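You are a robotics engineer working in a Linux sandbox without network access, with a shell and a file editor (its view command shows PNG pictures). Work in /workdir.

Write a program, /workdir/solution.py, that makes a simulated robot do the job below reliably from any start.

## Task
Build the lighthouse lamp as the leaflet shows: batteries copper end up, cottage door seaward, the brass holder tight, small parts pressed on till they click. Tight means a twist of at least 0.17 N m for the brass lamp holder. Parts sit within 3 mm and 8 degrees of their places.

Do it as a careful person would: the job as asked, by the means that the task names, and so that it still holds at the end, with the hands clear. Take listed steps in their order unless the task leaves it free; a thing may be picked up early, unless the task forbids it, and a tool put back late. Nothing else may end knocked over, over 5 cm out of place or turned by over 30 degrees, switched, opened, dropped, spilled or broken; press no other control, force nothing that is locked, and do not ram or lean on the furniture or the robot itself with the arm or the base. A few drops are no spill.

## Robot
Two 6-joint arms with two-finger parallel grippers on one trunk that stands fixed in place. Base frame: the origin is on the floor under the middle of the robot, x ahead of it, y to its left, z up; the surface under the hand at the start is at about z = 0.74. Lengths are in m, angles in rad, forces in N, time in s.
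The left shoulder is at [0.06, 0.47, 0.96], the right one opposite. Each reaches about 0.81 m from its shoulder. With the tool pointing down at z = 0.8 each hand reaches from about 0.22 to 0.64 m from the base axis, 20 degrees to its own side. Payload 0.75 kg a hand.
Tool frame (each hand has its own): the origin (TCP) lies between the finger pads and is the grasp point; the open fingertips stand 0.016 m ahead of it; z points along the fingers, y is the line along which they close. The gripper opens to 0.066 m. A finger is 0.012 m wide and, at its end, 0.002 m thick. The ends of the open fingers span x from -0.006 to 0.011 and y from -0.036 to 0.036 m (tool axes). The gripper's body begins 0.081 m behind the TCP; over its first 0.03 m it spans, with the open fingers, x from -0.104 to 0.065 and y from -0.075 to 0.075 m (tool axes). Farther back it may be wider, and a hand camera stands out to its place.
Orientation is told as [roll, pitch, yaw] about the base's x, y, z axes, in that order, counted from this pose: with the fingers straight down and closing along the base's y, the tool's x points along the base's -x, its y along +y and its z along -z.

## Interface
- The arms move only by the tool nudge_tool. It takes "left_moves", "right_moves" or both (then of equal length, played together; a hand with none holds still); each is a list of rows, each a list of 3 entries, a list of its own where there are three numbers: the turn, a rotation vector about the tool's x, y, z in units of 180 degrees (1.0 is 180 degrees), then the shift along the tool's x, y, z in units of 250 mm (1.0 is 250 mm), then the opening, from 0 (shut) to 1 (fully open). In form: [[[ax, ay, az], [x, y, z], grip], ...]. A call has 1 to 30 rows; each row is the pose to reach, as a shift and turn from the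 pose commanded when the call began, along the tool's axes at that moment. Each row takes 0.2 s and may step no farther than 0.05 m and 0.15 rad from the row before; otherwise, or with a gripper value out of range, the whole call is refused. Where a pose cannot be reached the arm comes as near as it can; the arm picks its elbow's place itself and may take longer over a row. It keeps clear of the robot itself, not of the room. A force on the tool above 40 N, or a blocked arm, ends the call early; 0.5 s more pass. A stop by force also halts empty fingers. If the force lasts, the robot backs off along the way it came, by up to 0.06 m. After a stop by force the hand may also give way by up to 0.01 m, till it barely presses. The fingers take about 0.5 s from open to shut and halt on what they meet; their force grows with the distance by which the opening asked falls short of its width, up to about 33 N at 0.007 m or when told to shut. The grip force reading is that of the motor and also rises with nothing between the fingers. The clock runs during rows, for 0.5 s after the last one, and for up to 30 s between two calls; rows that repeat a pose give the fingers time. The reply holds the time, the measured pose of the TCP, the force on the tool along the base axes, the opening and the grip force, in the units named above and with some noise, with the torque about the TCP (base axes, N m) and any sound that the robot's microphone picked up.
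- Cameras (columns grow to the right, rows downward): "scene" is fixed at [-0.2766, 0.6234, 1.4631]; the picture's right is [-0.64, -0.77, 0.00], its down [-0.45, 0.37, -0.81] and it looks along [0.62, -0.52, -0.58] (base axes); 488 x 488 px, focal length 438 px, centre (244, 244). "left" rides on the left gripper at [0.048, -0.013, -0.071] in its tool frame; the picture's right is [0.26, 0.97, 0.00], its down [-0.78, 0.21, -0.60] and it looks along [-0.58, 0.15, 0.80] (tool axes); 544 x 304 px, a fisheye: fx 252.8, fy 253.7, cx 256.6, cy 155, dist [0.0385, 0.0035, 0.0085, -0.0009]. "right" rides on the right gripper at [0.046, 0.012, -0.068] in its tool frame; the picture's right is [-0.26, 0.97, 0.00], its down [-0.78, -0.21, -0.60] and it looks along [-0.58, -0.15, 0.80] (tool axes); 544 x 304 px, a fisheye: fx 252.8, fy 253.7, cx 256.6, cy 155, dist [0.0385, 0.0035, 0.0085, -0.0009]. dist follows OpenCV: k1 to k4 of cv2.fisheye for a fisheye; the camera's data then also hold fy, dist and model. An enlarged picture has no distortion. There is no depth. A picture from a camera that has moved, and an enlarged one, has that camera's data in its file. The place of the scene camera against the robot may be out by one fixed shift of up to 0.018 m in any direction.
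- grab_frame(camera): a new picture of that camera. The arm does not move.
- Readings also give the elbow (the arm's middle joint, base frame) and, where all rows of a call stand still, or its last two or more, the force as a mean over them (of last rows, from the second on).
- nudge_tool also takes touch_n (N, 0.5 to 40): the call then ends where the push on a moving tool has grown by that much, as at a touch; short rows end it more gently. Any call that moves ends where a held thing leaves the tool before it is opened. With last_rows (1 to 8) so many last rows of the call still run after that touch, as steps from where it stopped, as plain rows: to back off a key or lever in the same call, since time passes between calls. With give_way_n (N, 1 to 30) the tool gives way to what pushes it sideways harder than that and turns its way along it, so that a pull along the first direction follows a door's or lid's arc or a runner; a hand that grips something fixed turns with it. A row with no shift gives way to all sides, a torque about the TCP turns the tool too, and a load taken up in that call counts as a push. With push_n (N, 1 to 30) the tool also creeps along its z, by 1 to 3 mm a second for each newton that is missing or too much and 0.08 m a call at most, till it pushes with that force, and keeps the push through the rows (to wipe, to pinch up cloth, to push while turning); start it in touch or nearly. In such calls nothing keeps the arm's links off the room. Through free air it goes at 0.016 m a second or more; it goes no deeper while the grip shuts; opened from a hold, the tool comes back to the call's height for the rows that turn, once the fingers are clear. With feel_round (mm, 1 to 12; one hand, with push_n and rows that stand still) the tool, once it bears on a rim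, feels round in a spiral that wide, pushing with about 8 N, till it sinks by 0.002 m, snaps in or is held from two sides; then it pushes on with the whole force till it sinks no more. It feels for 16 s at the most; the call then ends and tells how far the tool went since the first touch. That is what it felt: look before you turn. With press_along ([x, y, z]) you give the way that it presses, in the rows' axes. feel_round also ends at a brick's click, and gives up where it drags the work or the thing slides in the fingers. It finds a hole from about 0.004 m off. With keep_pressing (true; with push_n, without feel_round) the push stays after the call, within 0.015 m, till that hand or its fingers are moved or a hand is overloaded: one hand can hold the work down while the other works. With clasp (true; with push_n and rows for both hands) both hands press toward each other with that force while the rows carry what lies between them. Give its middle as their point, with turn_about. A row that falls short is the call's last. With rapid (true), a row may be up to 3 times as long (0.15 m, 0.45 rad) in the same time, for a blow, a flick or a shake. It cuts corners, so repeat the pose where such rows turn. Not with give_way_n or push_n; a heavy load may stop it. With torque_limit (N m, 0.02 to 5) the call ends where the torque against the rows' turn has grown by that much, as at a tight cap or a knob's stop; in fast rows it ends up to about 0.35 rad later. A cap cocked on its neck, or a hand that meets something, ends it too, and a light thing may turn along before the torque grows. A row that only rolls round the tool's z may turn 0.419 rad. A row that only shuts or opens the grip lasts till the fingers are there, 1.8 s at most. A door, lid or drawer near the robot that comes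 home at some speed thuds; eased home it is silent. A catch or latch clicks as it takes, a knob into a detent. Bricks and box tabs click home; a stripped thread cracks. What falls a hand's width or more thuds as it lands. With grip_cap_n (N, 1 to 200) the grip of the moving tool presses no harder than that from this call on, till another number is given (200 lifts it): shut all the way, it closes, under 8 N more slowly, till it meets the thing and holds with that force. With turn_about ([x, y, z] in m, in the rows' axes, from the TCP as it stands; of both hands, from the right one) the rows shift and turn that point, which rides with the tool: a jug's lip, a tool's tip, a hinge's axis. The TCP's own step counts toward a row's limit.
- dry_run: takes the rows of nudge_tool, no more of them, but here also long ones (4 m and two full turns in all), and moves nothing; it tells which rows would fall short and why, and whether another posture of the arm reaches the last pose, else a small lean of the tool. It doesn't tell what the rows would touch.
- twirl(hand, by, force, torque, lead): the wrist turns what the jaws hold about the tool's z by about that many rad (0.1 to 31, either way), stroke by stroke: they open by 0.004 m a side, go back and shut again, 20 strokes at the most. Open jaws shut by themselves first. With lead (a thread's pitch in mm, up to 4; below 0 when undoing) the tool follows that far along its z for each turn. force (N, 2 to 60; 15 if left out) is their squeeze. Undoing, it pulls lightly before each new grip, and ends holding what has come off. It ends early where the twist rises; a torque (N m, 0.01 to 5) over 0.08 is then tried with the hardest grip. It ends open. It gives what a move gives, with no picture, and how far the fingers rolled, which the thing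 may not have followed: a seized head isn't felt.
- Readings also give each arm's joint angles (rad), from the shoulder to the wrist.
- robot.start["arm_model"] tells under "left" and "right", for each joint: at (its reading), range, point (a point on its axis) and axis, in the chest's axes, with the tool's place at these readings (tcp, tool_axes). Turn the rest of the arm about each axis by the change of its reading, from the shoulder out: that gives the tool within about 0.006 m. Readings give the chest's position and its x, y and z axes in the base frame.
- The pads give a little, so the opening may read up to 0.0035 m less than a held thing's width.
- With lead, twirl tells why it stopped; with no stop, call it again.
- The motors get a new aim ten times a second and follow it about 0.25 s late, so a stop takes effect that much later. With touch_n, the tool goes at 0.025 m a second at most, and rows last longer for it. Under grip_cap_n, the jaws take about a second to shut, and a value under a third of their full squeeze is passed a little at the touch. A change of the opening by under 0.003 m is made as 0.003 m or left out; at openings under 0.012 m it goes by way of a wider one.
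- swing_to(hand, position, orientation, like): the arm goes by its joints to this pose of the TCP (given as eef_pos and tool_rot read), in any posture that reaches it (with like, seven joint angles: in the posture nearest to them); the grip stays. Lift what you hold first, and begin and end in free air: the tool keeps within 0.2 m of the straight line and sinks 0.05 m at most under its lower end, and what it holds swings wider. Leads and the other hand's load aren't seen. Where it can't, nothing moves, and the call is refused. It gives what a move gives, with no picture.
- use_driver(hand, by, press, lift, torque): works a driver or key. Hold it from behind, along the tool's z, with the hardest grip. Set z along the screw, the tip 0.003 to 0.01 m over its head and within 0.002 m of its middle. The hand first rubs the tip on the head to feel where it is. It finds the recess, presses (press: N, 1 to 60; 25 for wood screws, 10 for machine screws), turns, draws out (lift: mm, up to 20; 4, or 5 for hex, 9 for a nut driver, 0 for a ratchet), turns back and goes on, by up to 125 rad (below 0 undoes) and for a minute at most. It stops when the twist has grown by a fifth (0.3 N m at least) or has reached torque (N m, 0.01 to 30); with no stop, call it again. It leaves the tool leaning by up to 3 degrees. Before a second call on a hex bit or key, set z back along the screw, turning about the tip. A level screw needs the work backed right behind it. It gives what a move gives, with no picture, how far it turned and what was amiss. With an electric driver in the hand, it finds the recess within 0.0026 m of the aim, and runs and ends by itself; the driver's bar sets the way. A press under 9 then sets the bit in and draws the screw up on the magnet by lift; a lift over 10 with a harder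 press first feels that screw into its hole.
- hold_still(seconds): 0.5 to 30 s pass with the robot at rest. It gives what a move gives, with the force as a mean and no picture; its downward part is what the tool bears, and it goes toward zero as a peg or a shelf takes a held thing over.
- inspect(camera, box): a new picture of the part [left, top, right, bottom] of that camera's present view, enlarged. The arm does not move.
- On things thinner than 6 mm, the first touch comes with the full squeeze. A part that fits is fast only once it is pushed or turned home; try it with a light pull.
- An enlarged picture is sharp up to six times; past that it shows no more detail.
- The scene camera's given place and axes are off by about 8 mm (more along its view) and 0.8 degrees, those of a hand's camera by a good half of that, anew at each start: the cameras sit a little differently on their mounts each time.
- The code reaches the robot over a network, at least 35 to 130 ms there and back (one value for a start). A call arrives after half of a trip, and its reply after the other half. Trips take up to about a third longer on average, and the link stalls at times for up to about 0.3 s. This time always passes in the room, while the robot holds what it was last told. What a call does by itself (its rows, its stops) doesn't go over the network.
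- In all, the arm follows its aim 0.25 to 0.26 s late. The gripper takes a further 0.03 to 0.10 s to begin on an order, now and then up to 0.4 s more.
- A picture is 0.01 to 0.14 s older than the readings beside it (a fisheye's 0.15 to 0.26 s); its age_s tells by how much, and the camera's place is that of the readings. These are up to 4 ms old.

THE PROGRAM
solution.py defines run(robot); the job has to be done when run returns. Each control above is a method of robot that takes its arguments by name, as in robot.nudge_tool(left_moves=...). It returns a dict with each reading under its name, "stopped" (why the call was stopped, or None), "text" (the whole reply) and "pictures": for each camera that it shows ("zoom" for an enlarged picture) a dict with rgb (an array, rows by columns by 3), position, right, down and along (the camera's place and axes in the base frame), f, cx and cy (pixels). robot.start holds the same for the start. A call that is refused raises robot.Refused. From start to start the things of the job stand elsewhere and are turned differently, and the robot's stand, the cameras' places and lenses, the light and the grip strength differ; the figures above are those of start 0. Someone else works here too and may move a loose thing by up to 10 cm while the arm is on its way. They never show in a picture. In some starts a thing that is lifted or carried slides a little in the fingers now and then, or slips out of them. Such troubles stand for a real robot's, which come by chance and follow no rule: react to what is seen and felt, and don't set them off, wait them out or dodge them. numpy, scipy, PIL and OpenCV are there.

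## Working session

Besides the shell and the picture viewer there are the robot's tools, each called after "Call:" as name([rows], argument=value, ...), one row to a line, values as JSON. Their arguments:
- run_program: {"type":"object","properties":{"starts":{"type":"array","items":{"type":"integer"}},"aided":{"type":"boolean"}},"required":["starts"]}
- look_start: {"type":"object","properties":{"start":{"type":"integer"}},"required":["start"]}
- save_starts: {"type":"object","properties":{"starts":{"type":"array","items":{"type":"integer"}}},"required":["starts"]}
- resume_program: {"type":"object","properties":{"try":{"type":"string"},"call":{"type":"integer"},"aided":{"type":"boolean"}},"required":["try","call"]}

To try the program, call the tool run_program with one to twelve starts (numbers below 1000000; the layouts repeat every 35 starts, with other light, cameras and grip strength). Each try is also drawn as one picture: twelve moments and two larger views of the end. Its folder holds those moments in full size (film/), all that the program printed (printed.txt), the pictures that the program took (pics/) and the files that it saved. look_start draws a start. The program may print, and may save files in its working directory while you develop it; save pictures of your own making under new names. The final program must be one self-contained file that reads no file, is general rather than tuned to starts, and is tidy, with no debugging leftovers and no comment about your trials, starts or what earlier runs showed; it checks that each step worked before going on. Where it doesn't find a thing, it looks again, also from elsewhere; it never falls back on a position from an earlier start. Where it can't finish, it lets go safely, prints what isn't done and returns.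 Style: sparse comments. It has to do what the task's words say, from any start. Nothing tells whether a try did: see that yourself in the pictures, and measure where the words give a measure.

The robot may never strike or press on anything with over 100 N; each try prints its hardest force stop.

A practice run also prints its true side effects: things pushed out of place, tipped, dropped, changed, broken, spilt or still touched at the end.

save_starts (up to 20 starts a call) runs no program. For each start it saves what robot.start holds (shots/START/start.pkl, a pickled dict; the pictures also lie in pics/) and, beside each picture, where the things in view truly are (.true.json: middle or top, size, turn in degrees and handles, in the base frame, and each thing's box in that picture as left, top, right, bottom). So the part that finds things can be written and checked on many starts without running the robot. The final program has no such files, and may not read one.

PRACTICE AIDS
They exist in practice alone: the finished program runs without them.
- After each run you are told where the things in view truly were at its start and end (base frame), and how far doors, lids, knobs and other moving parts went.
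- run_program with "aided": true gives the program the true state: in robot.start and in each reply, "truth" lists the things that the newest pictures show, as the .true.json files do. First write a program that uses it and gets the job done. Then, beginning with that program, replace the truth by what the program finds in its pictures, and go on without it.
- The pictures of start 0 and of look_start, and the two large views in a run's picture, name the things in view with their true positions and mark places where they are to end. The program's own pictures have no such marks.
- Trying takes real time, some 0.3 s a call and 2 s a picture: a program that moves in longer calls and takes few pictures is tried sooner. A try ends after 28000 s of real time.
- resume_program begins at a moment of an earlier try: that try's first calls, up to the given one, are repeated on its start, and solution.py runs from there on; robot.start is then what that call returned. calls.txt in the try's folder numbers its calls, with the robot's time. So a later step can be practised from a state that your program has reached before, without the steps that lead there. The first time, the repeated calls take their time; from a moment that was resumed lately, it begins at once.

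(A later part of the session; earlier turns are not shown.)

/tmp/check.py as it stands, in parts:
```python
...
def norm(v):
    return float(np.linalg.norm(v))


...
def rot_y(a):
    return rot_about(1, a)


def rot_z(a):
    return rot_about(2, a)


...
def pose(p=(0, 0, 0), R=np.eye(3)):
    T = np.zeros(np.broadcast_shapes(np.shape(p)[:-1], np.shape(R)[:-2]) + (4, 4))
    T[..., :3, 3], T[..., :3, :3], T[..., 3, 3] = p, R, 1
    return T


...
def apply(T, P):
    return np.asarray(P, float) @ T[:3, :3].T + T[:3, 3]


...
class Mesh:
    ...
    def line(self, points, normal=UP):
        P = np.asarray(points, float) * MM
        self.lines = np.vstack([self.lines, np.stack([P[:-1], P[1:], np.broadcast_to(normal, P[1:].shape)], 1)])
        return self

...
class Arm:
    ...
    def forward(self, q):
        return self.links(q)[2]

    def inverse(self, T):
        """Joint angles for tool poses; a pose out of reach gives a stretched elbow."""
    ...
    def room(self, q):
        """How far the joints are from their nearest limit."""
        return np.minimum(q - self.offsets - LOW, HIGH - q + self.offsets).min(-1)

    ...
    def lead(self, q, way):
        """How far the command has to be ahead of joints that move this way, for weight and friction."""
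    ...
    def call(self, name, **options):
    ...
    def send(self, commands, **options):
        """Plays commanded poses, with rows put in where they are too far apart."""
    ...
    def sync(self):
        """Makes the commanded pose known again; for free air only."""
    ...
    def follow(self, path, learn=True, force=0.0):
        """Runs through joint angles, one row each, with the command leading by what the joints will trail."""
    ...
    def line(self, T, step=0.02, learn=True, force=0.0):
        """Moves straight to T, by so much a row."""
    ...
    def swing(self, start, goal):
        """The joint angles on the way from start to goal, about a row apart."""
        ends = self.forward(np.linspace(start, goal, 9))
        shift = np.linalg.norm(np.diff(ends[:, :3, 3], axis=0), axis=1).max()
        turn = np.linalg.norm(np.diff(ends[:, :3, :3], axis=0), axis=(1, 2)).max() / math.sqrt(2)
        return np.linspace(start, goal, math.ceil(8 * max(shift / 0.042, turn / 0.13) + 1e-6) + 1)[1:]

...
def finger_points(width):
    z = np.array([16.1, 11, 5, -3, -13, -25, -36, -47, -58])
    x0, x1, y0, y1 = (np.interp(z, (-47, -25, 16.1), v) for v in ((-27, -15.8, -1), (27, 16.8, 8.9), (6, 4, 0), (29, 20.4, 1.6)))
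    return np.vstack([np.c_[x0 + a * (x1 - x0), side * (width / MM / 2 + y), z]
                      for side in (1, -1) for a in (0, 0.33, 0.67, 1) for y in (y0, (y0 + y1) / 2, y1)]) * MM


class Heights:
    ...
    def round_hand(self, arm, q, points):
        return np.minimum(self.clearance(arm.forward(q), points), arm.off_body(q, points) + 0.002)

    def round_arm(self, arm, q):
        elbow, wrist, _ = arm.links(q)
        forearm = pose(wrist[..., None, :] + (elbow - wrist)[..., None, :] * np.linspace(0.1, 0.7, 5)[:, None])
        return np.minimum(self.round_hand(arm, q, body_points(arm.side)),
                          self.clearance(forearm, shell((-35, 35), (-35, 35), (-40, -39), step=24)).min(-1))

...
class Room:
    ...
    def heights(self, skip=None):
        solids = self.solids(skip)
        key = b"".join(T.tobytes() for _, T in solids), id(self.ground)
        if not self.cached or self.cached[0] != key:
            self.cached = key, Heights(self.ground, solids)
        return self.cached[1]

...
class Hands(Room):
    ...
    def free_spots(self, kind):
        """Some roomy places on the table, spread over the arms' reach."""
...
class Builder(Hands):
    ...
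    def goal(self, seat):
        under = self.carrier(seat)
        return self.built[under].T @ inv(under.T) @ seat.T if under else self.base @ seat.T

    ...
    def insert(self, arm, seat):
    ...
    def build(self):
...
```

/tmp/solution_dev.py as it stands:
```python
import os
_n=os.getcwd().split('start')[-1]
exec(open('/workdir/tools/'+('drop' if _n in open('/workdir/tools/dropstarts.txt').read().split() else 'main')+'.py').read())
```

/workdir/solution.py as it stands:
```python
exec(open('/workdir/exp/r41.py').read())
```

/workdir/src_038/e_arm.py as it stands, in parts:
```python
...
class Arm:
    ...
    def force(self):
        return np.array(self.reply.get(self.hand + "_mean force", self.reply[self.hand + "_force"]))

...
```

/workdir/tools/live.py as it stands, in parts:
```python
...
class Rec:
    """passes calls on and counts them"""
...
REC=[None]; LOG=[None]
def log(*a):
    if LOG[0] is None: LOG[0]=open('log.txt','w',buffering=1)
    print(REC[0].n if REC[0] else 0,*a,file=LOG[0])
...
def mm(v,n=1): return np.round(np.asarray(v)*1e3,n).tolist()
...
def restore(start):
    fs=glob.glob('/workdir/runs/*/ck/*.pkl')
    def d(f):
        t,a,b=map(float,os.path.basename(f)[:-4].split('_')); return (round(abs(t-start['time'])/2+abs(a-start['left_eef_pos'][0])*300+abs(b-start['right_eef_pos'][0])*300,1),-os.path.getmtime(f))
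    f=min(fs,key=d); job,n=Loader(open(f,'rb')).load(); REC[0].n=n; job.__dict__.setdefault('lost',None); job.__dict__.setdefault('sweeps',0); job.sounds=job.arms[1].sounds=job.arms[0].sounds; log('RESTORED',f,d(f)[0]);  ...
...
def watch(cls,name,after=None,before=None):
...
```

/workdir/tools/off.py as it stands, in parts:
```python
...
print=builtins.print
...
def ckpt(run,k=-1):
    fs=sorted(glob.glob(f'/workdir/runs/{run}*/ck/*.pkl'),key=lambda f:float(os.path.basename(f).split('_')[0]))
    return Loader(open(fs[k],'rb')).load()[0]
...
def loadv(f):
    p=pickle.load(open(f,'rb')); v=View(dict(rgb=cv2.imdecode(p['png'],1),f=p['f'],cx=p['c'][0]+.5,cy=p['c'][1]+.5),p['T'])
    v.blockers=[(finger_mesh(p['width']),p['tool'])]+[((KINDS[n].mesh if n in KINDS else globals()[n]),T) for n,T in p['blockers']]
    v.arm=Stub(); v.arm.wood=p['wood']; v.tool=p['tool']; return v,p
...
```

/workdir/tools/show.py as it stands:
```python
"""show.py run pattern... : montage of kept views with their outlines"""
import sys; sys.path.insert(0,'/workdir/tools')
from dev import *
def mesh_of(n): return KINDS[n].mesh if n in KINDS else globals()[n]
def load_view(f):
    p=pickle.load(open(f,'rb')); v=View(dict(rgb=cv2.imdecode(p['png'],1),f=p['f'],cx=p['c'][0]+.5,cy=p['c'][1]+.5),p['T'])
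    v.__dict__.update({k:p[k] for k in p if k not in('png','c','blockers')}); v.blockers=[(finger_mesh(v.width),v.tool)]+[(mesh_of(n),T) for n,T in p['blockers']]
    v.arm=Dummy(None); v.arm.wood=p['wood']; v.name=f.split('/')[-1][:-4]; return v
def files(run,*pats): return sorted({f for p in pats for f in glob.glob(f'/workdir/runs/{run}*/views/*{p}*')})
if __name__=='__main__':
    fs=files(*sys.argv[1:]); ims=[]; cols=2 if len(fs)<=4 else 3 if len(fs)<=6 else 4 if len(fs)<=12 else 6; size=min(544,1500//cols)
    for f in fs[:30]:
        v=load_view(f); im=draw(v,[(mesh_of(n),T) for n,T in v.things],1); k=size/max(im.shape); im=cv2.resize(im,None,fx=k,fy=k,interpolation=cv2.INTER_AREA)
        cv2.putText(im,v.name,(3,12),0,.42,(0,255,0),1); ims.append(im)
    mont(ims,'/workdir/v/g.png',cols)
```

```bash
cd /workdir && cat runs/049_start41/log.txt | cut -c1-300; python3 tools/show.py 049_start41 _
```

```text
1 before score 0.98 grip in tool [4.3, -0.7, 17.3] axis in tool [-0.97 -0.    0.26] believed [4.2, -0.1, 17.1] tips 11.3 w 37.8 [-0.25  0.24 -1.74] 0.0
3 w0.026 score 0.99 grip in tool [3.5, -0.9, 16.1] axis in tool [-0.97 -0.    0.25] believed [3.5, -0.5, 15.8] tips 10.2 w 25.5 [ 4.85 -2.6  -2.07] 0.0
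5 w0.022 score 0.98 grip in tool [3.4, 0.9, 16.5] axis in tool [-0.97 -0.04  0.25] believed [3.4, -0.2, 16.1] tips 10.6 w 21.7 [ 2.44 -1.5  -1.66] 0.1
7 w0.019 score 0.97 grip in tool [3.9, 0.5, 17.0] axis in tool [-0.99  0.    0.16] believed [3.1, -0.3, 16.7] tips 11.0 w 19.2 [ 0.65 -0.68 -0.54] 1.6
9 w0.016 score 0.98 grip in tool [4.0, 0.5, 16.9] axis in tool [-0.99  0.    0.16] believed [2.9, -0.2, 17.1] tips 11.3 w 18.5 [ 3.98 -2.12 -0.02] 16.7
11 w0.012 score 0.97 grip in tool [3.9, 0.5, 16.9] axis in tool [-0.99  0.    0.16] believed [3.1, -0.1, 17.1] tips 11.7 w 18.5 [ 5.24 -2.75  0.19] 25.9
13 w0.008 score 0.98 grip in tool [3.9, 0.5, 16.9] axis in tool [-0.99  0.    0.16] believed [3.1, -0.1, 17.3] tips 11.9 w 18.5 [ 4.79 -2.55 -0.2 ] 26.4
```

View /workdir/v/g.png

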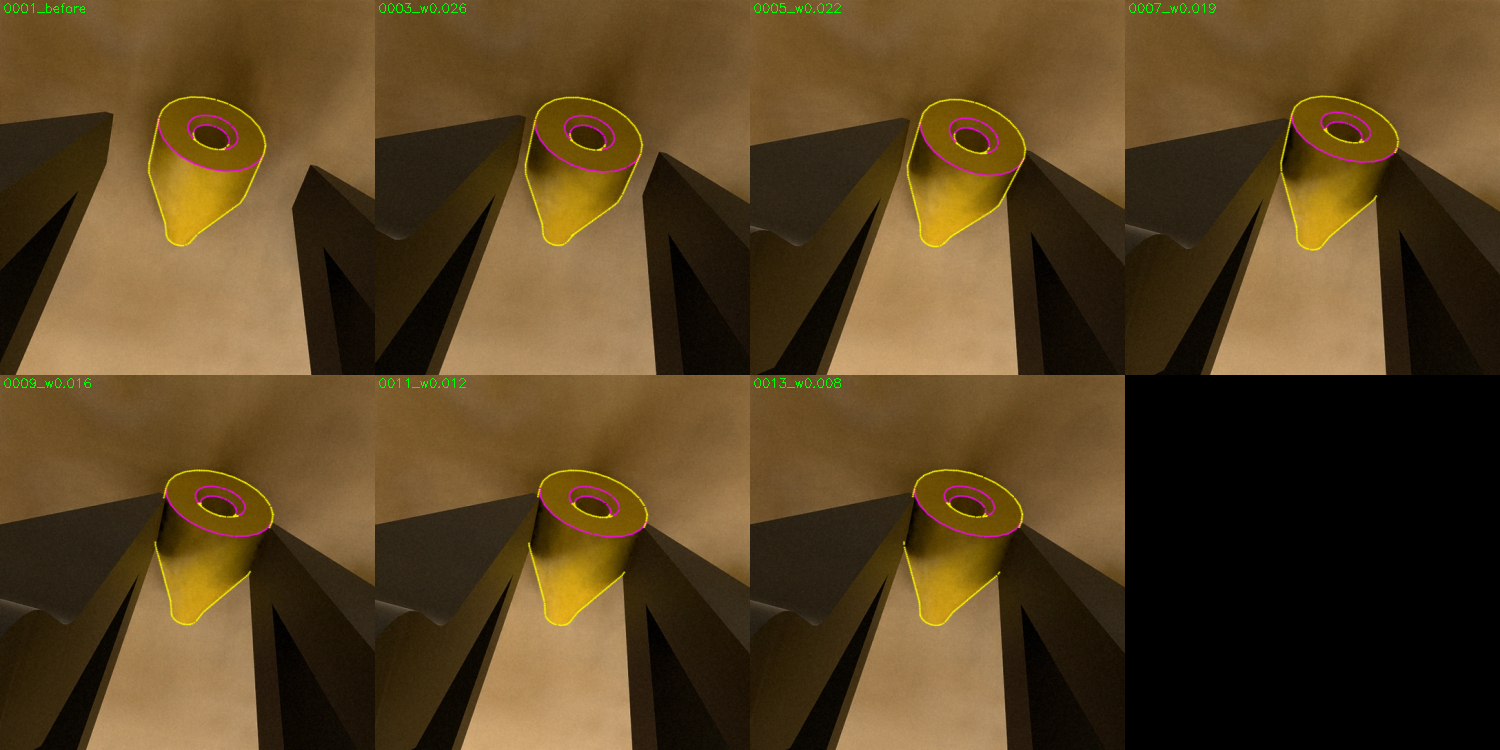

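```bash
cd /workdir && cat > exp/b41.py <<'E'
import sys; sys.path.insert(0,'/workdir/tools')
from off import *
job=ckpt('047_start41',3)
th=[t for t in job.loose if t.kind.name=='buoy'][0]
v,p=loadv('/workdir/runs/047_start41/views/0186_refitbuoy.pkl')
th.T=p['things'][0][1]
arm,tool,halt=live._plan(job.arms,job.heights(th),th,job.goal(SEATS[3]),lambda:job.free_spots(th.kind))
print('planned grip in tool',mm(apply(inv(tool)@th.T,th.kind.grip)), tool.round(4), arm.inverse(tool).round(3), arm.room(arm.inverse(tool)))
print('approach err',mm(gap(p['tool'],tool@BACK_OFF)))
q=arm.inverse(tool); print(q-arm.offsets, arm.inverse(tool@BACK_OFF)-arm.offsets, p['read'])
print(job.heights(th).round_arm(arm,q), job.heights(th).round_hand(arm,q,finger_points(.038)))
E
python3 exp/b41.py; ls runs/047_start41/ runs/047_start41/pics | head -20
```

```text
planned grip in tool [4.0, -0.0, 12.5] [[ 0.9956  0.0097  0.0928  0.5734]
 [ 0.0096 -1.      0.0009  0.2091]
 [ 0.0928 -0.     -0.9957  0.7629]
 [ 0.      0.      0.      1.    ]] [-0.485  0.981  0.985  0.05   1.095  2.626] 0.23594352768501015
approach err [1.7, -0.3, 4.4, -9.1, -16.0, 1.1]
[-0.4826  0.976   0.9904  0.0103  1.0796  2.6641] [-0.4862  0.8883  1.0052  0.009   1.1527  2.6643] [-0.4851  0.8738  1.0193  0.0087  1.1347  2.6636]
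0.02 0.006753087
runs/047_start41/:
calls.txt
ck
film
film.png
log.txt
map.png
pics
printed.txt
solution.py
views

runs/047_start41/pics:
000_left.json
000_left.png
000_right.json
000_right.png
000_scene.json
000_scene.png
006_zoom.json
```

```bash
cd /workdir && cat > exp/r41b.py <<'E'
import sys; sys.path.insert(0,'/workdir/tools')
import live
from live import *
class Done(Exception): pass
def run(robot):
    REC[0]=rb=Rec(robot); job=restore(robot.start)
    def after(r,pre,a,path,*x,**k):
        log('  follow',len(path),'q err',mm(a.joints-path[-1]),'cmd lead',mm(a.inverse(a.command)+a.offsets-path[-1]),'bias',mm(a.bias),'way',a.way,'err',mm(gap(a.tool,a.forward(path[-1]))[:3]),a.force.round(1))
    watch(Arm,'follow',after)
    def stop(a,opening,force=200):
        if opening<0.01:
            for _ in range(10):
                a.call('hold_still',seconds=.5); log('still',mm(a.joints,1),mm(a.tool[:3,3]),a.force.round(1))
            log(a.reply['text']); raise Done
    watch(Arm,'fingers',before=stop)
    try: job.build()
    except Done: pass
E
echo "exec(open('/workdir/exp/r41b.py').read())" > solution.py
```

```text
(no output)
```

Call:
resume_program(try="047_start41", call=177)

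```text
start 41: the program ran to its end; ended at 361 s after 21 calls; force stops 0; side effects: none; picture: runs/050_start41/film.png
truly, at the start (base frame, m): tower ring middle [0.387, 0.423, 0.754], turned 23.0 degrees; tower ring middle [0.291, 0.408, 0.754], turned 27.0 degrees; tower ring middle [0.528, 0.435, 0.754], turned 154.0 degrees; tower ring middle [0.543, 0.269, 0.754], turned -1.0 degrees; tower ring middle [0.463, 0.613, 0.754], turned 34.0 degrees; night light battery middle [0.578, -0.215, 0.765], turned -84.0 degrees; night light battery middle [0.564, 0.047, 0.765], turned 84.0 degrees; night light battery middle [0.307, -0.088, 0.765], turned -109.0 degrees; lighthouse gallery middle [0.25, 0.312, 0.749], turned 8.0 degrees; lantern glass middle [0.26, 0.509, 0.767], turned 39.0 degrees; lantern dome middle [0.409, 0.515, 0.759], turned 142.0 degrees; toy cottage middle [0.254, 0.113, 0.769], turned -131.0 degrees; cottage roof middle [0.457, -0.362, 0.758], turned 123.0 degrees; brass lamp holder middle [0.559, 0.157, 0.751], turned 112.0 degrees; night light bulb middle [0.333, -0.148, 0.748], turned 92.0 degrees; brass finial middle [0.378, 0.281, 0.747], turned 174.0 degrees
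truly, at the end (base frame, m): tower ring middle [0.387, 0.423, 0.754], turned 23.0 degrees; tower ring middle [0.291, 0.408, 0.754], turned 27.0 degrees; tower ring middle [0.528, 0.435, 0.754], turned 154.0 degrees; tower ring middle [0.543, 0.269, 0.754], turned -1.0 degrees; tower ring middle [0.463, 0.613, 0.754], turned 34.0 degrees; night light battery middle [0.433, 0.032, 0.787], turned -46.0 degrees; night light battery middle [0.433, 0.077, 0.787], turned 150.0 degrees; night light battery middle [0.433, 0.055, 0.787], turned -126.0 degrees; lighthouse gallery middle [0.25, 0.312, 0.749], turned 8.0 degrees; lantern glass middle [0.26, 0.509, 0.767], turned 39.0 degrees; lantern dome middle [0.409, 0.515, 0.759], turned 142.0 degrees; toy cottage middle [0.254, 0.113, 0.769], turned -131.0 degrees; cottage roof middle [0.457, -0.362, 0.758], turned 123.0 degrees; brass lamp holder middle [0.559, 0.157, 0.751], turned 112.0 degrees; night light bulb middle [0.333, -0.148, 0.748], turned 92.0 degrees; brass finial middle [0.378, 0.281, 0.747], turned 174.0 degrees
```

```bash
cd /workdir && cat runs/050_start41/log.txt | cut -c1-330
```

```text
177 RESTORED /workdir/runs/047_start41/ck/314.9_0.253_0.435.pkl 0.1
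177 PLAN buoy [571.0, 209.0, 750.0] 90 left lean -23 halt ([443.0, 334.0], 26) 2.0s
178   follow 25 q err [4.3, -8.0, 4.9, -1.5, 5.5, 5.0] cmd lead [-2.2, -12.7, -1.6, -2.2, 2.8, -2.5] bias [-2.6, 4.8, -2.9, 0.9, -3.3, -3.0] way [-1. -1.  1. -1.  1. -1.] err [-2.0, 2.2, 0.4] [ 2.  -1.2  1.1]
179   follow 25 q err [-2.6, -1.9, -3.5, 1.0, -0.9, 3.4] cmd lead [-2.2, -8.5, -14.6, 3.2, -4.1, 2.5] bias [1.5, 1.1, 2.1, -0.6, 0.6, -2.1] way [-1.  1. -1.  1. -1.  1.] err [0.8, -2.1, 2.3] [-3.   1.4  1.2]
180   refit buoy 0.98 [-0.4, -0.9, 3.2] [1.2, -20.3, -2.7] up [-0.94 -0.01 -0.35]
180   TROUBLE in advance : the buoy has moved
180 PRINT Setback: the buoy has moved.
181   follow 10 q err [1.6, -4.0, -0.4, 2.2, -2.8, -2.3] cmd lead [-2.2, -7.6, -1.5, -2.2, -2.8, -2.5] bias [-0.9, 2.4, 0.3, -1.3, 1.7, 1.4] way [-1.  1.  1. -1. -1. -1.] err [1.4, 0.4, 2.1] [ 0.  -0.2  1.2]
182   base 0.96 713 [0.5, 1.7, 0.2] [-0.0, -0.1, -0.0]
183   follow 7 q err [-3.7, -3.4, -7.2, -1.4, -1.2, -6.2] cmd lead [-2.2, -8.9, -15.5, -3.0, -3.2, -2.5] bias [2.2, 2.0, 4.3, 0.8, 0.7, 3.7] way [-1.  1. -1. -1. -1. -1.] err [0.3, -3.4, 4.1] [-2.1  2.3  0.3]
184   SEATED battery 0.9 [-1.1, -2.2, -0.5] [-1.1, 0.0, -0.0] []
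184 PLAN buoy [571.0, 209.0, 748.0] 110 left lean -5 halt ([502.0, 520.0], 110) 2.0s
185   follow 14 q err [2.8, -1.3, -7.3, 1.6, -2.2, 0.5] cmd lead [2.2, -9.8, -15.4, 2.4, -3.2, 2.5] bias [-1.7, 0.8, 4.4, -0.9, 1.3, -0.3] way [ 1.  1. -1.  1. -1.  1.] err [3.3, 0.4, 3.0] [-3.5  2.   0.4]
186   refit buoy 0.97 [0.1, 0.2, -0.1] [-0.0, 0.0, 0.0] up [-0.94  0.   -0.35]
187   follow 3 q err [-0.1, 1.2, -3.7, 1.0, 0.8, -0.2] cmd lead [0.5, -9.1, -10.8, 1.5, -1.9, 2.2] bias [-1.6, 0.4, 5.7, -1.3, 1.1, -0.2] way [ 1.  1. -1.  1. -1.  1.] err [0.7, -0.3, 0.4] [-4.2  2.1  0.8]
188   follow 3 q err [-1.1, -0.3, -0.8, 0.1, 4.7, -0.2] cmd lead [0.6, -9.6, -9.4, 1.1, -2.2, 2.3] bias [-1.3, 0.5, 6.0, -1.3, -0.6, -0.2] way [ 1.  1. -1.  1. -1.  1.] err [-0.8, -0.2, 0.4] [-3.9  2.3  1.4]
189 still [-485.9, 979.8, 985.3, 50.0, 1097.8, 2625.4] [572.8, 209.2, 763.2] [-4.1  2.3  1. ]
190 still [-485.7, 980.0, 985.0, 48.9, 1097.5, 2626.2] [572.9, 209.1, 763.2] [-3.6  1.7  1.3]
191 still [-485.6, 980.6, 984.2, 48.9, 1097.7, 2626.3] [573.0, 209.1, 763.1] [-3.1  1.8  1.2]
192 still [-485.7, 981.2, 983.0, 48.9, 1098.3, 2626.2] [573.1, 209.0, 763.1] [-3.4  1.7  1.1]
193 still [-485.6, 981.7, 982.3, 48.9, 1098.5, 2626.3] [573.2, 209.0, 763.0] [-2.8  1.6  1.2]
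194 still [-486.1, 983.1, 979.9, 49.0, 1099.5, 2625.7] [573.3, 208.6, 762.9] [-2.8  1.5  1.3]
195 still [-486.2, 983.8, 978.8, 49.0, 1099.9, 2625.6] [573.4, 208.5, 762.8] [-2.6  1.4  0.9]
196 still [-486.5, 982.5, 981.8, 50.1, 1096.4, 2624.9] [573.4, 208.5, 762.7] [-2.5  1.5  0.8]
197 still [-486.5, 982.9, 981.1, 50.0, 1096.7, 2625.0] [573.5, 208.5, 762.7] [-2.5  1.3  1. ]
198 still [-486.5, 983.1, 981.1, 50.0, 1096.6, 2625.0] [573.5, 208.5, 762.6] [-2.2  1.1  1.2]
198 time: 360.8
left_eef_pos: [0.5729, 0.2027, 0.7637]
left_tool_rot: [0.035, 0.089, 3.133]
left_force: [-2.1, 1.6, 0.9]
left_mean force: [-2.21, 1.09, 1.18]
left_wrist_torque: [0.07, 0.06, -0.01]
left_gripper_width: 0.0378
left_finger_force: 0.1
left_joint angles: [0.483, 0.981, 0.0, 0.984, -0.01, 1.082, -2.665]
left_elbow: [0.3101, 0.3391, 1.078]
right_eef_pos: [0.2397, -0.5936, 1.0481]
right_tool_rot: [0.026, 0.024, -0.005]
right_force: [0.8, 0.3, -0.3]
right_mean force: [0.44, -0.29, 0.28]
right_wrist_torque: [-0.01, -0.04, -0.02]
right_gripper_width: 0.0227
right_finger_force: 0.2
right_joint angles: [-0.609, -0.442, 0.0, 2.042, 0.007, 1.578, -0.606]
right_elbow: [-0.0011, -0.4269, 1.257]
chest position: [-0.0, 0.0, 0.96]
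chest axes: [[1.0, 0.0, 0.0], [0.0, 1.0, 0.0], [0.0, 0.0, 1.0]]
```

```bash
cd /workdir && cp /tmp/solution_dev.py solution.py && cat > exp/depths.py <<'E'
import glob,re,collections,numpy as np,ast
D=collections.defaultdict(list); tries=collections.Counter()
for f in sorted(glob.glob('/workdir/runs/04[1-7]_*/log.txt')):
    kind=None; last=None
    for l in open(f):
        m=re.match(r'(\d+) PLAN (.*?) \[.*?\] (\d+) ',l)
        if m: kind=(m[2].split()[0],'lying' if int(m[3])>45 else 'up'); last=None
        if 'HAUL' in l or 'TOSS' in l: kind=None
        m=re.match(r'(\d+)   refit',l)
        if m: last=int(m[1])
        m=re.match(r'(\d+)   hold .* at (\[.*?\])',l)
        if m and kind and last:
            at=ast.literal_eval(m[2]); n=int(m[1])-last-5; D[kind].append((at[2],at[0],n,f[14:25],m[1])); tries[n]+=1; kind=None
print(sorted(tries.items()))
for k,v in sorted(D.items()):
    z=np.array([a[0] for a in v]); x=np.array([a[1] for a in v])
    print(k,len(v),'depth pct',np.percentile(z,[0,10,50,90,100]).round(1),'x',np.percentile(x,[0,10,50,90,100]).round(1),[a for a in v if a[0]>14.3][:5])
E
python3 exp/depths.py
```

```text
[(0, 579), (1, 249), (2, 144), (3, 227)]
('battery', 'lying') 8 depth pct [10.2 10.6 13.3 14.6 16.4] x [3.4 3.5 5.  6.  6. ] [(16.4, 4.6, 3, '045_start6/', '1273')]
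('battery', 'up') 151 depth pct [ 3.5  4.3  5.4  7.  12.3] x [1.1 3.1 3.9 5.2 7.1] []
('boat', 'up') 62 depth pct [ 7.5 10.9 12.6 13.7 16.2] x [1.8 3.1 4.  5.1 5.8] [(16.2, 4.7, 3, '041_start12', '236')]
('bulb', 'lying') 50 depth pct [10.8 12.4 13.1 14.  14.7] x [1.8 2.5 3.4 4.5 5.9] [(14.7, 2.8, 1, '042_start25', '715'), (14.6, 3.5, 2, '045_start28', '813'), (14.7, 3.4, 3, '046_start4/', '717')]
('buoy', 'lying') 74 depth pct [ 7.2 11.  12.3 13.4 14.1] x [1.3 2.4 3.7 4.8 7. ] []
('buoy', 'up') 46 depth pct [11.1 11.9 12.6 13.8 14.9] x [0.3 1.5 3.3 5.1 6.4] [(14.9, 0.3, 3, '046_start7/', '252')]
('chimney', 'lying') 78 depth pct [11.  12.  12.8 15.7 17.3] x [1.1 2.8 4.  4.9 5.7] [(14.7, 4.2, 3, '041_start9/', '551'), (17.3, 4.9, 0, '044_start29', '562'), (17.2, 4.0, 0, '044_start29', '580'), (16.7, 4.2, 3, '044_start29', '601'), (16.4, 4.9, 0, '044_start29', '619')]
('cottage', 'lying') 12 depth pct [ 5.5  5.8  6.8 10.7 14.2] x [1.7 2.8 4.1 5.2 5.5] []
('cottage', 'up') 67 depth pct [ 3.9  5.7  6.7  8.9 12.4] x [1.2 3.2 4.1 5.1 6.8] []
('dome', 'lying') 4 depth pct [5.3 5.4 5.6 5.9 6.1] x [3.  3.3 4.6 5.9 6.2] []
('dome', 'up') 49 depth pct [ 7.9  8.6  9.2 10.  12.3] x [1.1 2.  4.1 5.6 6.4] []
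('finial', 'lying') 61 depth pct [10.9 11.6 12.4 13.5 14.8] x [0.9 2.7 3.9 5.2 6.2] [(14.8, 3.9, 0, '041_start16', '829')]
('finial', 'up') 1 depth pct [11.1 11.1 11.1 11.1 11.1] x [3.7 3.7 3.7 3.7 3.7] []
('gallery', 'lying') 1 depth pct [5.7 5.7 5.7 5.7 5.7] x [6.7 6.7 6.7 6.7 6.7] []
('gallery', 'up') 55 depth pct [ 4.5  5.3  6.4  8.8 11. ] x [1.2 2.2 3.6 5.7 7.6] []
('glass', 'lying') 7 depth pct [4.5 5.5 6.7 8.3 9.4] x [3.6 3.6 4.1 5.3 5.7] []
('glass', 'up') 47 depth pct [4.8 5.2 5.9 6.8 7.3] x [1.1 1.9 3.9 5.4 6.3] []
('holder', 'lying') 22 depth pct [ 9.2 10.4 15.8 16.3 17.3] x [2.4 3.2 4.2 5.4 6.4] [(16.3, 4.0, 1, '043_start29', '544'), (15.8, 3.9, 0, '043_start29', '560'), (16.3, 4.2, 0, '043_start29', '577'), (15.7, 3.7, 1, '043_start29', '594'), (16.9, 3.9, 0, '043_start29', '610')]
('holder', 'up') 47 depth pct [ 5.5  6.6  9.8 11.1 13.5] x [1.  1.4 3.7 5.2 6.7] []
('ring', 'lying') 49 depth pct [ 4.6  5.4  6.4  9.6 13.2] x [1.9 3.1 4.2 6.  6.4] []
('ring', 'up') 245 depth pct [ 6.9  8.6 10.  13.  17.6] x [0.6 1.6 3.6 5.6 8.1] [(17.6, 8.1, 0, '045_start30', '446')]
('roof', 'up') 63 depth pct [ 5.3  8.9  9.8 11.1 13.6] x [1.8 3.2 4.1 5.  6.3] []
```

```bash
cd /workdir && cat > exp/settle.py <<'E'
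import os
os.environ['OMP_NUM_THREADS']=os.environ['OPENBLAS_NUM_THREADS']='1'
import glob,pickle,time
for _f in sorted(glob.glob('/workdir/src/[a-h]*.py')): exec(compile(open(_f).read(),_f,'exec'))
def run(robot):
    rng=np.random.default_rng(int(os.getcwd().split('start')[-1])); arms=[Arm(robot,h,[]) for h in ('left','right')]; data=[]; t0=time.time()
    def err(a,T): return (a.tool-T)[:3,3]
    def good(a,T): return norm(err(a,T)*(1,1,.6))<.001
    def note(a,tag,T): data.append(dict(hand=a.hand,tag=tag,trial=trial,mode=mode,q=a.inverse(T),got=a.joints,cmd=a.inverse(a.command),way=a.way.copy(),err=err(a,T),t=a.reply['time']))
    for a in arms: a.sync()
    def park(a): a.follow(a.swing(a.joints,a.inverse(pose([0.25,0.6*a.side,1.05],DOWN_TOOL))))
    for a in arms: park(a)
    for a in arms:
        for trial in range(48):
            mode='ACEF'[trial%4]
            while True:
                T=pose([rng.uniform(.3,.6),rng.uniform(-.05,.45)*a.side,.93],rot_z(rng.uniform(-3.2,3.2))@rot_y(rng.uniform(-.6,.6))@DOWN_TOOL)
                q=a.inverse(np.array([T,T@BACK_OFF]))
                if a.room(q).min()>.03 and a.forward(a.swing(a.joints,q[1]))[:,2,3].min()>.925: break
            a.follow(a.swing(a.joints,q[1])); note(a,'far',T@BACK_OFF); q=q[0]
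            a.line(T@pose([0,0,-.014]),.012); note(a,'near',T@pose([0,0,-.014]))
            a.line(T,.005); note(a,'at',T)
            P=a.lead(q,1)-a.lead(q,0); before=None
            for k in range(6):
                if good(a,T): break
                off=q-a.joints
                if mode=='A': a.line(T)
                elif mode in 'CF':
                    big=np.abs(off)>DEAD_BAND; flip=big&(off*a.way<0)
                    step=off*(off*a.way>0)+flip*(off+np.sign(off)*P*(1.2 if mode=='C' else .8))
                    a.way=np.where(flip,-a.way,a.way)
                    a.send([a.forward(a.inverse(a.command)+step)]*4)
                elif mode=='E':
                    a.bias+=.5*np.clip(off,-.012,.012)
                    a.follow(a.inverse(np.array([T@pose([0,0,-d]) for d in (.008,.012,.012,.008,.004,0)])))
                note(a,'try',T)
            a.call('hold_still',seconds=.5); note(a,'end',T)
        park(a); pickle.dump(data,open('data.pkl','wb'))
E
echo "exec(open('/workdir/exp/settle.py').read())" > solution.py
```

```text
(no output)
```

Call:
run_program(starts=[41,12,7,25,6])

```text
start 41: the program ran to its end; ended at 1078 s after 509 calls; force stops 0; side effects: none; picture: runs/051_start41/film.png
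truly, at the start (base frame, m): tower ring middle [0.387, 0.423, 0.754], turned 23.0 degrees; tower ring middle [0.291, 0.408, 0.754], turned 27.0 degrees; tower ring middle [0.528, 0.435, 0.754], turned 154.0 degrees; tower ring middle [0.543, 0.269, 0.754], turned -1.0 degrees; tower ring middle [0.463, 0.613, 0.754], turned 34.0 degrees; night light battery middle [0.578, -0.215, 0.765], turned -84.0 degrees; night light battery middle [0.564, 0.047, 0.765], turned 84.0 degrees; night light battery middle [0.307, -0.088, 0.765], turned -109.0 degrees; lighthouse gallery middle [0.25, 0.312, 0.749], turned 8.0 degrees; lantern glass middle [0.26, 0.509, 0.767], turned 39.0 degrees; lantern dome middle [0.409, 0.515, 0.759], turned 142.0 degrees; toy cottage middle [0.254, 0.113, 0.769], turned -131.0 degrees; cottage roof middle [0.457, -0.362, 0.758], turned 123.0 degrees; brass lamp holder middle [0.559, 0.157, 0.751], turned 112.0 degrees; night light bulb middle [0.333, -0.148, 0.748], turned 92.0 degrees; brass finial middle [0.378, 0.281, 0.747], turned 174.0 degrees
truly, at the end (base frame, m): tower ring middle [0.387, 0.423, 0.754], turned 23.0 degrees; tower ring middle [0.291, 0.408, 0.754], turned 27.0 degrees; tower ring middle [0.528, 0.435, 0.754], turned 154.0 degrees; tower ring middle [0.543, 0.269, 0.754], turned -1.0 degrees; tower ring middle [0.463, 0.613, 0.754], turned 34.0 degrees; night light battery middle [0.578, -0.215, 0.765], turned -84.0 degrees; night light battery middle [0.564, 0.047, 0.765], turned 84.0 degrees; night light battery middle [0.307, -0.088, 0.765], turned -109.0 degrees; lighthouse gallery middle [0.25, 0.312, 0.749], turned 8.0 degrees; lantern glass middle [0.26, 0.509, 0.767], turned 39.0 degrees; lantern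 dome middle [0.409, 0.515, 0.759], turned 142.0 degrees; toy cottage middle [0.254, 0.113, 0.769], turned -131.0 degrees; cottage roof middle [0.457, -0.362, 0.758], turned 123.0 degrees; brass lamp holder middle [0.559, 0.157, 0.751], turned 112.0 degrees; night light bulb middle [0.333, -0.148, 0.748], turned 92.0 degrees; brass finial middle [0.378, 0.281, 0.747], turned 174.0 degrees

start 12: the program ran to its end; ended at 1132 s after 545 calls; force stops 0; side effects: none; picture: runs/051_start12/film.png
truly, at the start (base frame, m): tower ring middle [0.488, 0.326, 0.754], turned -64.0 degrees; tower ring middle [0.255, 0.191, 0.754], turned 150.0 degrees; tower ring middle [0.58, 0.505, 0.754], turned -77.0 degrees; tower ring middle [0.487, 0.411, 0.754], turned -75.0 degrees; tower ring middle [0.387, 0.375, 0.754], turned -2.0 degrees; night light battery middle [0.422, -0.182, 0.765], turned -53.0 degrees; night light battery middle [0.688, -0.208, 0.765], turned -50.0 degrees; night light battery middle [0.449, -0.027, 0.765], turned 102.0 degrees; lighthouse gallery middle [0.407, 0.456, 0.749], turned 107.0 degrees; lantern glass middle [0.27, 0.345, 0.767], turned 92.0 degrees; lantern dome middle [0.328, 0.653, 0.759], turned 179.0 degrees; toy cottage middle [0.26, 0.053, 0.769], turned -110.0 degrees; cottage roof middle [0.314, -0.151, 0.758], turned 116.0 degrees; brass lamp holder middle [0.321, 0.494, 0.751], turned 156.0 degrees; night light bulb middle [0.6, -0.214, 0.748], turned 68.0 degrees; brass finial middle [0.499, 0.009, 0.747], turned 68.0 degrees
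truly, at the end (base frame, m): tower ring middle [0.488, 0.326, 0.754], turned -64.0 degrees; tower ring middle [0.255, 0.191, 0.754], turned 150.0 degrees; tower ring middle [0.58, 0.505, 0.754], turned -77.0 degrees; tower ring middle [0.487, 0.411, 0.754], turned -75.0 degrees; tower ring middle [0.387, 0.375, 0.754], turned -2.0 degrees; night light battery middle [0.422, -0.182, 0.765], turned -53.0 degrees; night light battery middle [0.688, -0.208, 0.765], turned -50.0 degrees; night light battery middle [0.449, -0.027, 0.765], turned 102.0 degrees; lighthouse gallery middle [0.407, 0.456, 0.749], turned 107.0 degrees; lantern glass middle [0.27, 0.345, 0.767], turned 92.0 degrees; lantern dome middle [0.328, 0.653, 0.759], turned 179.0 degrees; toy cottage middle [0.26, 0.053, 0.769], turned -110.0 degrees; cottage roof middle [0.314, -0.151, 0.758], turned 116.0 degrees; brass lamp holder middle [0.321, 0.494, 0.751], turned 156.0 degrees; night light bulb middle [0.6, -0.214, 0.748], turned 68.0 degrees; brass finial middle [0.499, 0.009, 0.747], turned 68.0 degrees

start 7: the program ran to its end; ended at 1120 s after 534 calls; force stops 0; side effects: none; picture: runs/051_start7/film.png
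truly, at the start (base frame, m): tower ring middle [0.401, 0.564, 0.754], turned 170.0 degrees; tower ring middle [0.316, 0.051, 0.754], turned 86.0 degrees; tower ring middle [0.463, 0.446, 0.754], turned 93.0 degrees; tower ring middle [0.275, 0.396, 0.754], turned -179.0 degrees; tower ring middle [0.308, 0.236, 0.754], turned 122.0 degrees; night light battery middle [0.644, -0.048, 0.765], turned -98.0 degrees; night light battery middle [0.343, -0.207, 0.765], turned -21.0 degrees; night light battery middle [0.267, -0.174, 0.765], turned 24.0 degrees; lighthouse gallery middle [0.594, 0.396, 0.749], turned -162.0 degrees; lantern glass middle [0.488, 0.323, 0.767], turned -17.0 degrees; lantern dome middle [0.408, 0.269, 0.759], turned 99.0 degrees; toy cottage middle [0.448, -0.117, 0.769], turned -105.0 degrees; cottage roof middle [0.458, -0.291, 0.758], turned 43.0 degrees; brass lamp holder middle [0.588, 0.137, 0.751], turned 64.0 degrees; night light bulb middle [0.54, -0.037, 0.748], turned 79.0 degrees; brass finial middle [0.606, 0.272, 0.747], turned -64.0 degrees
truly, at the end (base frame, m): tower ring middle [0.401, 0.564, 0.754], turned 170.0 degrees; tower ring middle [0.316, 0.051, 0.754], turned 86.0 degrees; tower ring middle [0.463, 0.446, 0.754], turned 93.0 degrees; tower ring middle [0.275, 0.396, 0.754], turned -179.0 degrees; tower ring middle [0.308, 0.236, 0.754], turned 122.0 degrees; night light battery middle [0.644, -0.048, 0.765], turned -98.0 degrees; night light battery middle [0.343, -0.207, 0.765], turned -21.0 degrees; night light battery middle [0.267, -0.174, 0.765], turned 24.0 degrees; lighthouse gallery middle [0.594, 0.396, 0.749], turned -162.0 degrees; lantern glass middle [0.488, 0.323, 0.767], turned -17.0 degrees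; lantern dome middle [0.408, 0.269, 0.759], turned 99.0 degrees; toy cottage middle [0.448, -0.117, 0.769], turned -105.0 degrees; cottage roof middle [0.458, -0.291, 0.758], turned 43.0 degrees; brass lamp holder middle [0.588, 0.137, 0.751], turned 64.0 degrees; night light bulb middle [0.54, -0.037, 0.748], turned 79.0 degrees; brass finial middle [0.606, 0.272, 0.747], turned -64.0 degrees

start 25: the program ran to its end; ended at 1253 s after 581 calls; force stops 0; side effects: none; picture: runs/051_start25/film.png
truly, at the start (base frame, m): tower ring middle [0.32, 0.16, 0.754], turned 151.0 degrees; tower ring middle [0.471, 0.288, 0.754], turned 130.0 degrees; tower ring middle [0.401, 0.503, 0.754], turned 5.0 degrees; tower ring middle [0.604, 0.508, 0.754], turned 1.0 degrees; tower ring middle [0.427, 0.402, 0.754], turned -48.0 degrees; night light battery middle [0.584, -0.038, 0.765], turned 49.0 degrees; night light battery middle [0.457, -0.36, 0.765], turned -133.0 degrees; night light battery middle [0.49, -0.146, 0.765], turned -102.0 degrees; lighthouse gallery middle [0.591, 0.15, 0.749], turned -155.0 degrees; lantern glass middle [0.583, 0.351, 0.767], turned 166.0 degrees; lantern dome middle [0.277, 0.362, 0.759], turned -178.0 degrees; toy cottage middle [0.328, -0.045, 0.769], turned -78.0 degrees; cottage roof middle [0.283, -0.15, 0.758], turned -98.0 degrees; brass lamp holder middle [0.358, 0.275, 0.751], turned -104.0 degrees; night light bulb middle [0.597, 0.026, 0.748], turned -82.0 degrees; brass finial middle [0.453, 0.19, 0.747], turned 152.0 degrees
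truly, at the end (base frame, m): tower ring middle [0.32, 0.16, 0.754], turned 151.0 degrees; tower ring middle [0.471, 0.288, 0.754], turned 130.0 degrees; tower ring middle [0.401, 0.503, 0.754], turned 5.0 degrees; tower ring middle [0.604, 0.508, 0.754], turned 1.0 degrees; tower ring middle [0.427, 0.402, 0.754], turned -48.0 degrees; night light battery middle [0.584, -0.038, 0.765], turned 49.0 degrees; night light battery middle [0.457, -0.36, 0.765], turned -133.0 degrees; night light battery middle [0.49, -0.146, 0.765], turned -102.0 degrees; lighthouse gallery middle [0.591, 0.15, 0.749], turned -155.0 degrees; lantern glass middle [0.583, 0.351, 0.767], turned 166.0 degrees; lantern dome middle [0.277, 0.362, 0.759], turned -178.0 degrees; toy cottage middle [0.328, -0.045, 0.769], turned -78.0 degrees; cottage roof middle [0.283, -0.15, 0.758], turned -98.0 degrees; brass lamp holder middle [0.358, 0.275, 0.751], turned -104.0 degrees; night light bulb middle [0.597, 0.026, 0.748], turned -82.0 degrees; brass finial middle [0.453, 0.19, 0.747], turned 152.0 degrees

start 6: the program ran to its end; ended at 1105 s after 513 calls; force stops 0; side effects: none; picture: runs/051_start6/film.png
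truly, at the start (base frame, m): tower ring middle [0.387, 0.423, 0.754], turned 23.0 degrees; tower ring middle [0.291, 0.408, 0.754], turned 27.0 degrees; tower ring middle [0.528, 0.435, 0.754], turned 154.0 degrees; tower ring middle [0.543, 0.269, 0.754], turned -1.0 degrees; tower ring middle [0.463, 0.613, 0.754], turned 34.0 degrees; night light battery middle [0.578, -0.215, 0.765], turned -84.0 degrees; night light battery middle [0.564, 0.047, 0.765], turned 84.0 degrees; night light battery middle [0.307, -0.088, 0.765], turned -109.0 degrees; lighthouse gallery middle [0.25, 0.312, 0.749], turned 8.0 degrees; lantern glass middle [0.26, 0.509, 0.767], turned 39.0 degrees; lantern dome middle [0.409, 0.515, 0.759], turned 142.0 degrees; toy cottage middle [0.254, 0.113, 0.769], turned -131.0 degrees; cottage roof middle [0.457, -0.362, 0.758], turned 123.0 degrees; brass lamp holder middle [0.559, 0.157, 0.751], turned 112.0 degrees; night light bulb middle [0.333, -0.148, 0.748], turned 92.0 degrees; brass finial middle [0.378, 0.281, 0.747], turned 174.0 degrees
truly, at the end (base frame, m): tower ring middle [0.387, 0.423, 0.754], turned 23.0 degrees; tower ring middle [0.291, 0.408, 0.754], turned 27.0 degrees; tower ring middle [0.528, 0.435, 0.754], turned 154.0 degrees; tower ring middle [0.543, 0.269, 0.754], turned -1.0 degrees; tower ring middle [0.463, 0.613, 0.754], turned 34.0 degrees; night light battery middle [0.578, -0.215, 0.765], turned -84.0 degrees; night light battery middle [0.564, 0.047, 0.765], turned 84.0 degrees; night light battery middle [0.307, -0.088, 0.765], turned -109.0 degrees; lighthouse gallery middle [0.25, 0.312, 0.749], turned 8.0 degrees; lantern glass middle [0.26, 0.509, 0.767], turned 39.0 degrees; lantern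 dome middle [0.409, 0.515, 0.759], turned 142.0 degrees; toy cottage middle [0.254, 0.113, 0.769], turned -131.0 degrees; cottage roof middle [0.457, -0.362, 0.758], turned 123.0 degrees; brass lamp holder middle [0.559, 0.157, 0.751], turned 112.0 degrees; night light bulb middle [0.333, -0.148, 0.748], turned 92.0 degrees; brass finial middle [0.378, 0.281, 0.747], turned 174.0 degrees
```

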